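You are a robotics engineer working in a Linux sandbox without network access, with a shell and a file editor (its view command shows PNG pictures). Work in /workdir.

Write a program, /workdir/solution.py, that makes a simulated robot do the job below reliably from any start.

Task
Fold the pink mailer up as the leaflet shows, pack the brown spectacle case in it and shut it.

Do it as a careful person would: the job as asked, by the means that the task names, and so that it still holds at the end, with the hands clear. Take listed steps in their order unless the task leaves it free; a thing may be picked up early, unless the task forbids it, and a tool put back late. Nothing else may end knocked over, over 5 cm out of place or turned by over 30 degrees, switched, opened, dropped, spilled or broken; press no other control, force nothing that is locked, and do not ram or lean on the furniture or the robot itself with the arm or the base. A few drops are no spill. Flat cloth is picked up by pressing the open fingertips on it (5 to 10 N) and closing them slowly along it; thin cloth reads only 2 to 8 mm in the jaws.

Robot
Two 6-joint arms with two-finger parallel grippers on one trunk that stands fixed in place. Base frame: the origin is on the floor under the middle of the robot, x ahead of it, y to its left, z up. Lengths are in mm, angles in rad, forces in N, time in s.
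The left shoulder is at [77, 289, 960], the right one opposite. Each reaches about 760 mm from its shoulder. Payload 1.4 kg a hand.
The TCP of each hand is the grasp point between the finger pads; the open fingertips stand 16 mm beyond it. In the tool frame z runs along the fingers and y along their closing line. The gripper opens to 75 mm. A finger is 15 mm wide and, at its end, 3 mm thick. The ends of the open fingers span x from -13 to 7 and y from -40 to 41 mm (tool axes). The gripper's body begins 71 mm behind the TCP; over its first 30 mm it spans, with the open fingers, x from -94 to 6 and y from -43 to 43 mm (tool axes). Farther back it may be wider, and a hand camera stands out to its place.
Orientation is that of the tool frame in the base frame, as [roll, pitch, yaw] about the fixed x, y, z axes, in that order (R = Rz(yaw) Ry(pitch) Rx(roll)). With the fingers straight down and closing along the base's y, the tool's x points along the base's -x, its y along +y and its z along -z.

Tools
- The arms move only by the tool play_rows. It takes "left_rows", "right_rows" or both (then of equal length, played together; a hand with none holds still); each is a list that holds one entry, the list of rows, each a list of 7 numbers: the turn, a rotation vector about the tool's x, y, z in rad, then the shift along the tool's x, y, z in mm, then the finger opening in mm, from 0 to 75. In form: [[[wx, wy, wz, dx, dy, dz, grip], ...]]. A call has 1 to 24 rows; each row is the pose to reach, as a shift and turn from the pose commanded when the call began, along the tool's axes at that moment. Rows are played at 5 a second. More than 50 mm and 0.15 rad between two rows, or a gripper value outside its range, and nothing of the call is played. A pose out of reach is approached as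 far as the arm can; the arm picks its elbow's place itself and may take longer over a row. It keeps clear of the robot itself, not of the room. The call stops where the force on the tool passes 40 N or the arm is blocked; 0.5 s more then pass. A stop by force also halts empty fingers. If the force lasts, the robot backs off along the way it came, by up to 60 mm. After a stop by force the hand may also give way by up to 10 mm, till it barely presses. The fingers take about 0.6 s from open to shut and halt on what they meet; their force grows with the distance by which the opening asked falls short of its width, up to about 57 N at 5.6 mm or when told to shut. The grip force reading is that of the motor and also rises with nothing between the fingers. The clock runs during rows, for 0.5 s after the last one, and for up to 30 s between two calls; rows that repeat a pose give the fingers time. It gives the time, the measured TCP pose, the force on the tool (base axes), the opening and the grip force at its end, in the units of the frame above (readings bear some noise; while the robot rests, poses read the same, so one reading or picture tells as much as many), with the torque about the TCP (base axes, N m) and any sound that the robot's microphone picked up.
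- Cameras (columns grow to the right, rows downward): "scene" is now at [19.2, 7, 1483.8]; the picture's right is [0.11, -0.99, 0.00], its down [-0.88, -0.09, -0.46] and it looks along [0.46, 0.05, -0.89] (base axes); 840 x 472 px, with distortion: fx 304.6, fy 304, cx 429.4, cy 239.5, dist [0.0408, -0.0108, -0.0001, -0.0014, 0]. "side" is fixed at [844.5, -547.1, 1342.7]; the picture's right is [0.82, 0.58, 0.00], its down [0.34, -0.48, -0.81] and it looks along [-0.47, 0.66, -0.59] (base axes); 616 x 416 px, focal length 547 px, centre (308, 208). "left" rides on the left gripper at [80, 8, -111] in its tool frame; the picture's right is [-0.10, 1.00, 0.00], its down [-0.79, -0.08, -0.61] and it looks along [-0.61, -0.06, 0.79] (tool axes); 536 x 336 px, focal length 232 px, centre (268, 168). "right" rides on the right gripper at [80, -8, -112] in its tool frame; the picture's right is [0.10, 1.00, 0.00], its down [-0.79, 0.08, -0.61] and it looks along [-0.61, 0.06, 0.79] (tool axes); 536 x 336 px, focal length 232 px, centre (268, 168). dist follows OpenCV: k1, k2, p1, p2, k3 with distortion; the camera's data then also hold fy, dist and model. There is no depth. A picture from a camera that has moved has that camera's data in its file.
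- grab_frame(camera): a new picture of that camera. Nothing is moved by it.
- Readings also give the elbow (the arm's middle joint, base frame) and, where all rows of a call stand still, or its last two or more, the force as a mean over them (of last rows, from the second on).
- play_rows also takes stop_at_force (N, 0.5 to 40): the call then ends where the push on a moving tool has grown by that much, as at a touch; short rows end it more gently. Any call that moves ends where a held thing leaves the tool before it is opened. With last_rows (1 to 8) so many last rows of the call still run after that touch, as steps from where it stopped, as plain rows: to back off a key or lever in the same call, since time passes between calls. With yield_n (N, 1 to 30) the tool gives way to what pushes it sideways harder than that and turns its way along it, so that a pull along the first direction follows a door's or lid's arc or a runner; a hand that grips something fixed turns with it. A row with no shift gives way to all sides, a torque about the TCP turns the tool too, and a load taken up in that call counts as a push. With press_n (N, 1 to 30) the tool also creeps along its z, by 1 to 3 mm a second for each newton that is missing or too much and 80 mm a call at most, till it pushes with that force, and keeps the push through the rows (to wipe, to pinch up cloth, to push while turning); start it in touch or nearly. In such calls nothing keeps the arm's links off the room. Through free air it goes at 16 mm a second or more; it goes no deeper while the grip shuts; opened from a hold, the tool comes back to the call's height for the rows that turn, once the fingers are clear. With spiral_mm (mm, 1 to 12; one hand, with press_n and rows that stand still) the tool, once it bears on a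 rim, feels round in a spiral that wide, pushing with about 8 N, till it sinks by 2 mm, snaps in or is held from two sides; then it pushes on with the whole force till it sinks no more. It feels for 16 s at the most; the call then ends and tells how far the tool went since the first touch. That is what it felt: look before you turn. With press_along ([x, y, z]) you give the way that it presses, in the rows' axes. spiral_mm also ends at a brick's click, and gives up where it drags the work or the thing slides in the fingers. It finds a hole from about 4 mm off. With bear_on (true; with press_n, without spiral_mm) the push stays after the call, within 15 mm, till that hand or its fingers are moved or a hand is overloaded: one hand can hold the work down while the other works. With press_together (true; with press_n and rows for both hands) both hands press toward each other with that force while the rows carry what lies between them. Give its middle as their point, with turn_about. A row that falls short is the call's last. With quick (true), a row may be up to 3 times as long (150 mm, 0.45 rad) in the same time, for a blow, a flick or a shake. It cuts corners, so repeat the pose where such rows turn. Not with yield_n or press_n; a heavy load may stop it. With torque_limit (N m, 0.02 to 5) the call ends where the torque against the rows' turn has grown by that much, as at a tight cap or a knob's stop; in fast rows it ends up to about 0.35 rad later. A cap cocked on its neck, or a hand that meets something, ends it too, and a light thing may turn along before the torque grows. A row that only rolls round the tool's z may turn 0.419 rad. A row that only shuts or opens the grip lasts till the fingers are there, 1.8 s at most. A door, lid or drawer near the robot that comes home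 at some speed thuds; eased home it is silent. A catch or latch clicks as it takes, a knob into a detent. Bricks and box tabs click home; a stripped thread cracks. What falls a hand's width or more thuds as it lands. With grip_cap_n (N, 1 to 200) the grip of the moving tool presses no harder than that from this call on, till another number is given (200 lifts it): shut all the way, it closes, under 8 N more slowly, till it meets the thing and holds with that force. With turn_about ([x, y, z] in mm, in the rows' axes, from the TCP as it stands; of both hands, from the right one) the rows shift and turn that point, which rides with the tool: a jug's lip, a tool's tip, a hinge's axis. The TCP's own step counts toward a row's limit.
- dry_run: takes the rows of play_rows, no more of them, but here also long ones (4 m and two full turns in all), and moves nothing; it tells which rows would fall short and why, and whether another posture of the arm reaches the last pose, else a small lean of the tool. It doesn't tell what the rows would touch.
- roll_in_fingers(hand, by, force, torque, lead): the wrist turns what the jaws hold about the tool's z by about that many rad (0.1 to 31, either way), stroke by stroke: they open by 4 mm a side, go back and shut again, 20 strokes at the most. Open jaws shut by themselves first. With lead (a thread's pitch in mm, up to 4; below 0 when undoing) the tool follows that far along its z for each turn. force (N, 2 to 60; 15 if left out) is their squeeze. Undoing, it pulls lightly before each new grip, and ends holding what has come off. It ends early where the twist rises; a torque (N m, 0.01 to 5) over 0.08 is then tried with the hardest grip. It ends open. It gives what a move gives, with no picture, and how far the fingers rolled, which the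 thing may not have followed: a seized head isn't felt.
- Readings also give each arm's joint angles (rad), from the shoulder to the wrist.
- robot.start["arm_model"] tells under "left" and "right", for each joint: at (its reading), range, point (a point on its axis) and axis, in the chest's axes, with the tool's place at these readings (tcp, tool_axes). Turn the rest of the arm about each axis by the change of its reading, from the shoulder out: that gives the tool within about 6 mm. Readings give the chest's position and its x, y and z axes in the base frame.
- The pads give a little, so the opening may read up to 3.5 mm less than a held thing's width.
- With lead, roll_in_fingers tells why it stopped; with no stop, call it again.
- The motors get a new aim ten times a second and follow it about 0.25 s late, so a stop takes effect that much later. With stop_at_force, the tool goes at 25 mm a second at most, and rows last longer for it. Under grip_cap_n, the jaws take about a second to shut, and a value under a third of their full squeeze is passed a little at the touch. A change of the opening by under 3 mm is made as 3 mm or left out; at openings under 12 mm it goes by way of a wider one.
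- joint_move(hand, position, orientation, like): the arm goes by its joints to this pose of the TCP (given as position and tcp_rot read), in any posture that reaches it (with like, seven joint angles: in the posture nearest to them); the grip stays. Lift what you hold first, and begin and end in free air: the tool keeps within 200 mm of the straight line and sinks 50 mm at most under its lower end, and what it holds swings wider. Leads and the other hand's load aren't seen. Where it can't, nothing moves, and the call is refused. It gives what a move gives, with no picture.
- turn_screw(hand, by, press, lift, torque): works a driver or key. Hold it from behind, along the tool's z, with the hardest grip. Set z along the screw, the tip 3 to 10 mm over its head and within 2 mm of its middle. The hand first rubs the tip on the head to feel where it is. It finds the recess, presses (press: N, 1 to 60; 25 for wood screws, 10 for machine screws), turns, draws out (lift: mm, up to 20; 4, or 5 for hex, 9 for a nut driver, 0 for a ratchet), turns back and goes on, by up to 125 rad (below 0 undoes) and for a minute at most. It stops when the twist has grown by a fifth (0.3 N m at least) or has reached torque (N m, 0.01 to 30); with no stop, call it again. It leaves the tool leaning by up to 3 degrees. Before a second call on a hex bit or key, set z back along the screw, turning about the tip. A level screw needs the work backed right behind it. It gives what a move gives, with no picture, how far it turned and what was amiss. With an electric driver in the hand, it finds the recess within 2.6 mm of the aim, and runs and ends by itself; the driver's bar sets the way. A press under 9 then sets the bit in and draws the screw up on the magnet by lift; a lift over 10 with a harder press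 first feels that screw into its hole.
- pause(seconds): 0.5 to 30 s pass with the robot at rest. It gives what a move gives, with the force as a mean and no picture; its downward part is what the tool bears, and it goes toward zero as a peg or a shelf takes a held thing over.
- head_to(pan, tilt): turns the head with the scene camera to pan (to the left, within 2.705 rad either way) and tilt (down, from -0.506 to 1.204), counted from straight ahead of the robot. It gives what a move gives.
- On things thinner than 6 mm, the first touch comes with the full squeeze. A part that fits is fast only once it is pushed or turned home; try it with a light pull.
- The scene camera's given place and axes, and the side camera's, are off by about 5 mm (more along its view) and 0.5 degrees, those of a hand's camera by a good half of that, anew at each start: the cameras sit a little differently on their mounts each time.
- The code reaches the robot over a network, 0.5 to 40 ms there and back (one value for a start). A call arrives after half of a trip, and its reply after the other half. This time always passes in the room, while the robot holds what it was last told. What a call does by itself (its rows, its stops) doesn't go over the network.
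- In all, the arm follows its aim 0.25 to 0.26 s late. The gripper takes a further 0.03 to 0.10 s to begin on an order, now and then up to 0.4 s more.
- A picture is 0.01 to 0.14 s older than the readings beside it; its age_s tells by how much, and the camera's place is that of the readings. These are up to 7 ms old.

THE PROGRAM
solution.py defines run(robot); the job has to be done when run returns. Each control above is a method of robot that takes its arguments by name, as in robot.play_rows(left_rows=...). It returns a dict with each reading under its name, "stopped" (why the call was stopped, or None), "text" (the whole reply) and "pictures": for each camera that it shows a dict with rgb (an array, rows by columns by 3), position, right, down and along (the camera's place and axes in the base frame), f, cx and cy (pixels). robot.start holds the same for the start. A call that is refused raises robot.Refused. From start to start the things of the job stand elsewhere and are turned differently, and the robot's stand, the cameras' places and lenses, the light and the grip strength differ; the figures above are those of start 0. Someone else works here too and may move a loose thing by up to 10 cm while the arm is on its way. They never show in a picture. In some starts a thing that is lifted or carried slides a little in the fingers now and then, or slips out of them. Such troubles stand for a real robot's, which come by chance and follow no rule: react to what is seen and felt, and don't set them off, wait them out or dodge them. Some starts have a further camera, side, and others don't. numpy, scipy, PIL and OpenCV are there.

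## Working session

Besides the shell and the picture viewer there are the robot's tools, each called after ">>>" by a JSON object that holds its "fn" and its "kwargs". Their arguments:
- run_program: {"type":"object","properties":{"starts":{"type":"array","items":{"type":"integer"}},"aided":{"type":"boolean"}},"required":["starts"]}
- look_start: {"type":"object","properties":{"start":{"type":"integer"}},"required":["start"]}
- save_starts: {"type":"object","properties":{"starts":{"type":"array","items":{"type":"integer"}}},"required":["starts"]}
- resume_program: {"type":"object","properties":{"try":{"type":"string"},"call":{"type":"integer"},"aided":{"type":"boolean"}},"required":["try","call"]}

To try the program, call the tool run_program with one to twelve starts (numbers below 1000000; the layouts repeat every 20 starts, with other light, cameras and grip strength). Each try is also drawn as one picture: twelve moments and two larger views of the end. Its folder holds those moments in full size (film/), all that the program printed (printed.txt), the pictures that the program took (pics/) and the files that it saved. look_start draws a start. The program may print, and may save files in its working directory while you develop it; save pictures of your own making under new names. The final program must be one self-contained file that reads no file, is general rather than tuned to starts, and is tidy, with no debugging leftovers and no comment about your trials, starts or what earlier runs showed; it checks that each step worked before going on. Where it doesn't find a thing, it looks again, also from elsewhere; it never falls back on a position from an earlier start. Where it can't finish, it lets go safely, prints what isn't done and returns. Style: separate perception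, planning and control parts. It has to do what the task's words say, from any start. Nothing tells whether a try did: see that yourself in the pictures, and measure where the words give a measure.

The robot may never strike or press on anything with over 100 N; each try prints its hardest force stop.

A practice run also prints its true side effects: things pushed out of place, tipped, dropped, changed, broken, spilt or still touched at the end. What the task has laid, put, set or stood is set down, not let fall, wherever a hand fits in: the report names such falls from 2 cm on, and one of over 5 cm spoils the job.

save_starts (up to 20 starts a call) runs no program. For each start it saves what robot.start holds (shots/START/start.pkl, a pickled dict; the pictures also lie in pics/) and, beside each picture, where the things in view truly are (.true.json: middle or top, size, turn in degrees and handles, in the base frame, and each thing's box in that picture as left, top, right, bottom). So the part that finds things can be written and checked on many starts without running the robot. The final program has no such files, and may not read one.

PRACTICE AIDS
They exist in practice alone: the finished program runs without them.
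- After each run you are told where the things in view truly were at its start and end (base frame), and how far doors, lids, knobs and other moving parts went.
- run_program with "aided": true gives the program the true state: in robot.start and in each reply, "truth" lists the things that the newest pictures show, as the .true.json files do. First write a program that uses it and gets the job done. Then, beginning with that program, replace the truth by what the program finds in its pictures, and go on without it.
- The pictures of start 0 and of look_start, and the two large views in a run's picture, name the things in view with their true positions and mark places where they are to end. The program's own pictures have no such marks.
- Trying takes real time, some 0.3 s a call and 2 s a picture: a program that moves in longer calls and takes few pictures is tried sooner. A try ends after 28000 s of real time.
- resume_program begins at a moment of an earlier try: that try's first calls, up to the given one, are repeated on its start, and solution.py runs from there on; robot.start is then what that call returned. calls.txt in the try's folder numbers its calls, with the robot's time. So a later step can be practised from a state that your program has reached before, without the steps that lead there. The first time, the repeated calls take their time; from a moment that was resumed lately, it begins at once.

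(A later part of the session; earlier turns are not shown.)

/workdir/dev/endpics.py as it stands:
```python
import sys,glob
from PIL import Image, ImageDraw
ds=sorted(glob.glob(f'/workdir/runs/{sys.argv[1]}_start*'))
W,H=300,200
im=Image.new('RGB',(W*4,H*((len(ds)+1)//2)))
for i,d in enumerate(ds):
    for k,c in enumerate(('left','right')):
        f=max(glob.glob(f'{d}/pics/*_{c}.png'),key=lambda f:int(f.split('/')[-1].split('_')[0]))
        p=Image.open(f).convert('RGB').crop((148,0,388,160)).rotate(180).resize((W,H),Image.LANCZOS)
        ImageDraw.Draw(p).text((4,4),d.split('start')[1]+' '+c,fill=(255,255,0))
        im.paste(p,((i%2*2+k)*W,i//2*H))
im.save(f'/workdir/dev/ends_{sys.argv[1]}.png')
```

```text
truly, parts that move: pink mailer left outer wall turns from 90 (shut) to 0 (open) degrees: -0 at the start, -6.6 to 90.5 on the way, 89.4 at the end; pink mailer left wall top turns from 90 (shut) to 0 (open) degrees: 0 at the start, -0.5 to 98.5 on the way, 90.4 at the end; pink mailer left inner wall turns from 90 (shut) to 0 (open) degrees: 0 at the start, 0 to 109 on the way, 88.8 at the end; pink mailer left front ear turns from 90 (shut) to 0 (open) degrees: -0 at the start, -76.1 to 172 on the way, 89.5 at the end; pink mailer left back ear turns from 90 (shut) to 0 (open) degrees: 0 at the start, -17.9 to 155.6 on the way, 89.5 at the end; pink mailer right front ear turns from 90 (shut) to 0 (open) degrees: -0 at the start, -76.1 to 152.8 on the way, 89.5 at the end; pink mailer front wall turns from 90 (shut) to 0 (open) degrees: 0 at the start, 0 to 160.3 on the way, 89.1 at the end; pink mailer back wall turns from 90 (shut) to 0 (open) degrees: -0 at the start, -0.1 to 142.9 on the way, 91.4 at the end
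The case is packed and the mailer is shut.

start 578: the program ran to its end; ended at 1219 s after 695 calls; force stops 0; side effects: none; picture: runs/151_start578/film.png
truly, at the start (base frame, mm): pink mailer middle [421.0, -32.0, 741.0], turned -55.0 degrees; brown spectacle case middle [726.0, -75.0, 756.0], turned 23.0 degrees; pink mailer inside top [424.0, -30.0, 743.0], turned -55.0 degrees; pink mailer left inner wall middle [317.0, 117.0, 741.0], turned to 0.0 degrees (shut 90.0, open 0.0); pink mailer left wall top middle [333.0, 93.0, 741.0], turned to 0.0 degrees (shut 90.0, open 0.0); pink mailer left outer wall middle [350.0, 70.0, 741.0], turned to -0.0 degrees (shut 90.0, open 0.0); pink mailer left front ear middle [286.0, 20.0, 741.0], turned to -0.0 degrees (shut 90.0, open 0.0); pink mailer left back ear middle [419.0, 112.0, 741.0], turned to 0.0 degrees (shut 90.0, open 0.0); pink mailer left lid wing middle [495.0, 148.0, 741.0], turned to 0.0 degrees (shut 90.0, open 0.0); pink mailer front wall middle [354.0, -79.0, 741.0], turned to -0.0 degrees (shut 90.0, open 0.0); pink mailer back wall middle [488.0, 15.0, 741.0], turned to -0.0 degrees (shut 90.0, open 0.0); pink mailer lid middle [554.0, 61.0, 741.0], turned to -0.0 degrees (shut 90.0, open 0.0); pink mailer tuck flap middle [617.0, 105.0, 741.0], turned to -0.0 degrees (shut 90.0, open 0.0); pink mailer right outer wall middle [492.0, -134.0, 741.0], turned to -0.0 degrees (shut 90.0, open 0.0); pink mailer right front ear middle [423.0, -176.0, 741.0], turned to -0.0 degrees (shut 90.0, open 0.0); pink mailer right back ear middle [556.0, -84.0, 741.0], turned to 0.0 degrees (shut 90.0, open 0.0)
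truly, at the end (base frame, mm): pink mailer middle [390.0, 24.0, 741.0], turned -84.0 degrees; brown spectacle case middle [404.0, 23.0, 759.0], turned 96.0 degrees; pink mailer inside top [394.0, 24.0, 743.0], turned -84.0 degrees; pink mailer left wall top middle [380.0, 119.0, 792.0], turned to 92.5 degrees (shut 90.0, open 0.0); pink mailer left front ear middle [348.0, 115.0, 766.0], turned to 89.5 degrees (shut 90.0, open 0.0); pink mailer left outer wall middle [380.0, 122.0, 767.0], turned to 89.5 degrees (shut 90.0, open 0.0); pink mailer right wall top middle [399.0, -71.0, 793.0], turned to 89.0 degrees (shut 90.0, open 0.0); pink mailer left inner wall middle [381.0, 115.0, 767.0], turned to 86.7 degrees (shut 90.0, open 0.0); pink mailer left lid wing middle [381.0, 108.0, 772.0], turned to 97.4 degrees (shut 90.0, open 0.0); pink mailer right front ear middle [367.0, -74.0, 766.0], turned to 89.5 degrees (shut 90.0, open 0.0); pink mailer left back ear middle [411.0, 122.0, 765.0], turned to 89.5 degrees (shut 90.0, open 0.0); pink mailer right outer wall middle [399.0, -74.0, 767.0], turned to 89.4 degrees (shut 90.0, open 0.0); pink mailer right inner wall middle [399.0, -67.0, 768.0], turned to 90.2 degrees (shut 90.0, open 0.0); pink mailer right lid wing middle [398.0, -60.0, 772.0], turned to 98.4 degrees (shut 90.0, open 0.0); pink mailer right back ear middle [430.0, -68.0, 765.0], turned to 89.5 degrees (shut 90.0, open 0.0); pink mailer lid middle [390.0, 24.0, 790.0], turned to 91.1 degrees (shut 90.0, open 0.0)
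truly, parts that move: pink mailer left inner wall turns from 90 (shut) to 0 (open) degrees: 0 at the start, -0.8 to 108.3 on the way, 86.7 at the end; pink mailer left wall top turns from 90 (shut) to 0 (open) degrees: 0 at the start, -0.3 to 104.5 on the way, 92.5 at the end; pink mailer left outer wall turns from 90 (shut) to 0 (open) degrees: -0 at the start, -4.2 to 90.5 on the way, 89.5 at the end; pink mailer left front ear turns from 90 (shut) to 0 (open) degrees: -0 at the start, -77.2 to 162.6 on the way, 89.5 at the end; pink mailer left back ear turns from 90 (shut) to 0 (open) degrees: 0 at the start, -17.8 to 157.1 on the way, 89.5 at the end; pink mailer left lid wing turns from 90 (shut) to 0 (open) degrees: 0 at the start, 0 to 172 on the way, 97.4 at the end; pink mailer front wall turns from 90 (shut) to 0 (open) degrees: -0 at the start, -0 to 160.6 on the way, 89.1 at the end; pink mailer back wall turns from 90 (shut) to 0 (open) degrees: -0 at the start, -0.2 to 142.9 on the way, 91.3 at the end
pack_case: the case isn't in the jaws
The case is packed and the mailer is shut.

start 599: the program ran to its end; ended at 1188 s after 691 calls; force stops 0; side effects: none; picture: runs/151_start599/film.png
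truly, at the start (base frame, mm): pink mailer middle [254.0, 58.0, 741.0], turned -42.0 degrees; brown spectacle case middle [520.0, -126.0, 756.0], turned -69.0 degrees; pink mailer inside top [257.0, 61.0, 743.0], turned -42.0 degrees; pink mailer back wall middle [308.0, 120.0, 741.0], turned to -0.0 degrees (shut 90.0, open 0.0); pink mailer lid middle [362.0, 180.0, 741.0], turned to 0.0 degrees (shut 90.0, open 0.0); pink mailer left back ear middle [218.0, 198.0, 741.0], turned to 0.0 degrees (shut 90.0, open 0.0); pink mailer left lid wing middle [284.0, 251.0, 741.0], turned to 0.0 degrees (shut 90.0, open 0.0); pink mailer right back ear middle [397.0, 39.0, 741.0], turned to 0.0 degrees (shut 90.0, open 0.0); pink mailer right lid wing middle [442.0, 111.0, 741.0], turned to 0.0 degrees (shut 90.0, open 0.0); pink mailer left outer wall middle [161.0, 140.0, 741.0], turned to -0.0 degrees (shut 90.0, open 0.0); pink mailer tuck flap middle [413.0, 237.0, 741.0], turned to -0.0 degrees (shut 90.0, open 0.0); pink mailer left wall top middle [139.0, 159.0, 741.0], turned to 0.0 degrees (shut 90.0, open 0.0); pink mailer right outer wall middle [347.0, -24.0, 741.0], turned to 0.0 degrees (shut 90.0, open 0.0); pink mailer front wall middle [200.0, -3.0, 741.0], turned to -0.0 degrees (shut 90.0, open 0.0); pink mailer left inner wall middle [118.0, 178.0, 741.0], turned to 0.0 degrees (shut 90.0, open 0.0); pink mailer right wall top middle [368.0, -43.0, 741.0], turned to 0.0 degrees (shut 90.0, open 0.0)
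truly, at the end (base frame, mm): pink mailer middle [388.0, 6.0, 741.0], turned -91.0 degrees; brown spectacle case middle [392.0, 5.0, 759.0], turned -89.0 degrees; pink mailer inside top [392.0, 6.0, 743.0], turned -91.0 degrees; leaflet middle [492.0, 442.0, 873.0], turned -28.0 degrees; pink mailer left wall top middle [390.0, 101.0, 792.0], turned to 93.0 degrees (shut 90.0, open 0.0); pink mailer right wall top middle [387.0, -89.0, 792.0], turned to 91.2 degrees (shut 90.0, open 0.0); pink mailer left front ear middle [357.0, 102.0, 766.0], turned to 89.5 degrees (shut 90.0, open 0.0); pink mailer right front ear middle [354.0, -88.0, 766.0], turned to 89.5 degrees (shut 90.0, open 0.0); pink mailer left outer wall middle [390.0, 105.0, 767.0], turned to 89.5 degrees (shut 90.0, open 0.0); pink mailer right outer wall middle [386.0, -92.0, 767.0], turned to 89.5 degrees (shut 90.0, open 0.0); pink mailer left inner wall middle [390.0, 98.0, 767.0], turned to 86.2 degrees (shut 90.0, open 0.0); pink mailer right inner wall middle [387.0, -86.0, 767.0], turned to 89.0 degrees (shut 90.0, open 0.0); pink mailer left lid wing middle [389.0, 91.0, 772.0], turned to 97.8 degrees (shut 90.0, open 0.0); pink mailer right lid wing middle [386.0, -78.0, 772.0], turned to 98.0 degrees (shut 90.0, open 0.0); pink mailer right back ear middle [418.0, -89.0, 765.0], turned to 89.5 degrees (shut 90.0, open 0.0); pink mailer left back ear middle [421.0, 101.0, 765.0], turned to 89.5 degrees (shut 90.0, open 0.0)
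truly, parts that move: pink mailer back wall turns from 90 (shut) to 0 (open) degrees: -0 at the start, -0.1 to 143.8 on the way, 91.3 at the end; pink mailer lid turns from 90 (shut) to 0 (open) degrees: 0 at the start, -4.3 to 91.1 on the way, 91.1 at the end; pink mailer left back ear turns from 90 (shut) to 0 (open) degrees: 0 at the start, -19.8 to 159.3 on the way, 89.5 at the end; pink mailer left lid wing turns from 90 (shut) to 0 (open) degrees: 0 at the start, -0.3 to 172 on the way, 97.8 at the end; pink mailer right back ear turns from 90 (shut) to 0 (open) degrees: 0 at the start, -6.3 to 155.5 on the way, 89.5 at the end; pink mailer right lid wing turns from 90 (shut) to 0 (open) degrees: 0 at the start, 0 to 172 on the way, 98 at the end; pink mailer left outer wall turns from 90 (shut) to 0 (open) degrees: -0 at the start, -4.3 to 90.5 on the way, 89.5 at the end; pink mailer tuck flap turns from 90 (shut) to 0 (open) degrees: -0 at the start, -0 to 127.3 on the way, 88.4 at the end
The case is packed and the mailer is shut.
```

```bash
cd /workdir; python3 dev/endpics.py 151; cmp solution.py dev/solution_150.py && cmp solution.py runs/151_start599/solution.py && echo "solution.py is the file that was tried"; grep -c "TRUTH\|pickle\|rep(" solution.py; grep -v "The case is packed" runs/15[01]_*/printed.txt | cut -c1-170
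```

```text
solution.py is the file that was tried
0
runs/151_start410/printed.txt:slide_blank: stopped in row 2 (right hand): the force on the tool passed its limit at 40 N (the readings are from after the stop); the comma
runs/151_start410/printed.txt:raise_front_wall: stopped in row 1 (left hand): the force on the tool passed its limit at 40 N (the readings are from after the stop); the c
runs/151_start578/printed.txt:pack_case: the case isn't in the jaws
```

View /workdir/dev/ends_151.png

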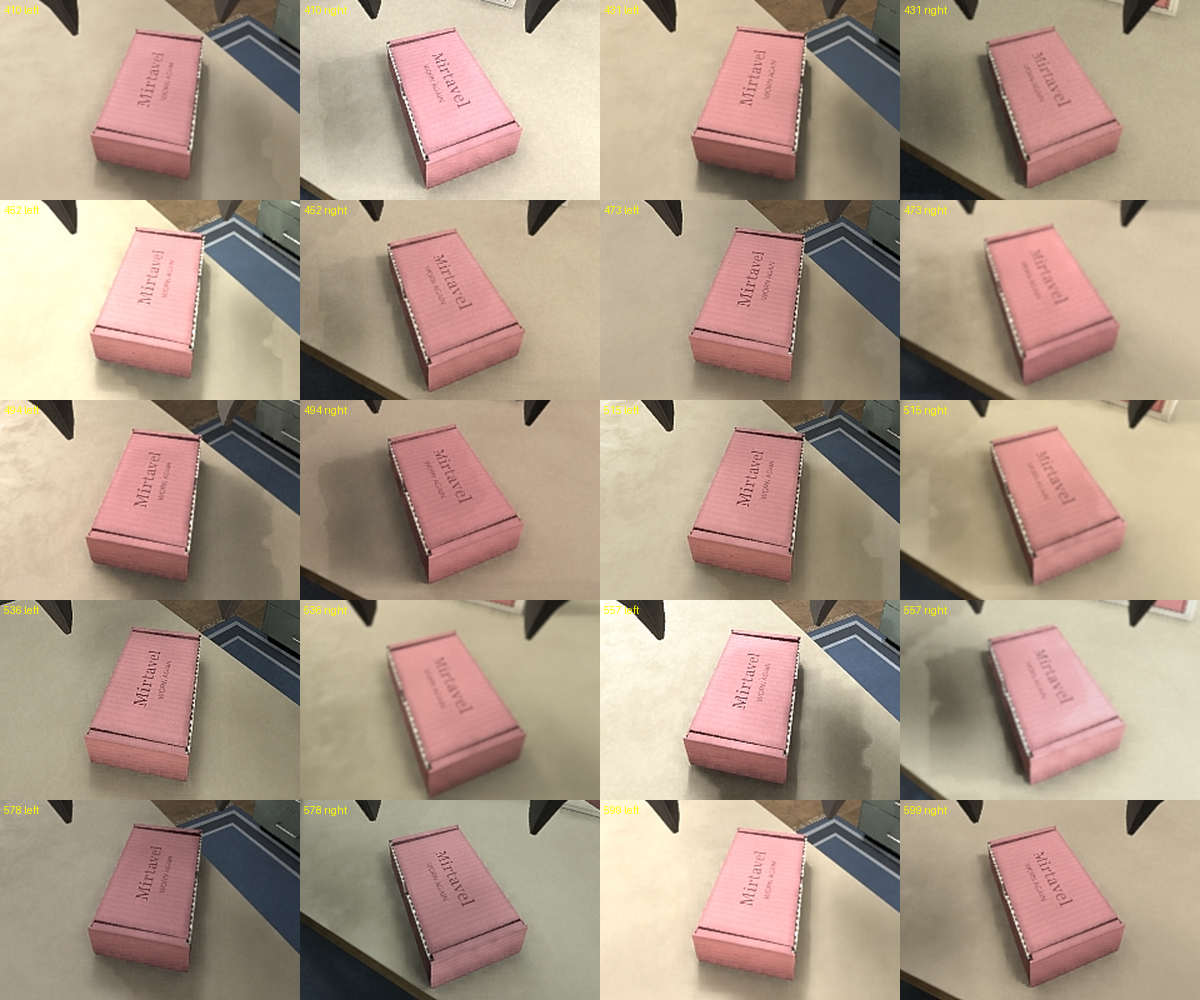

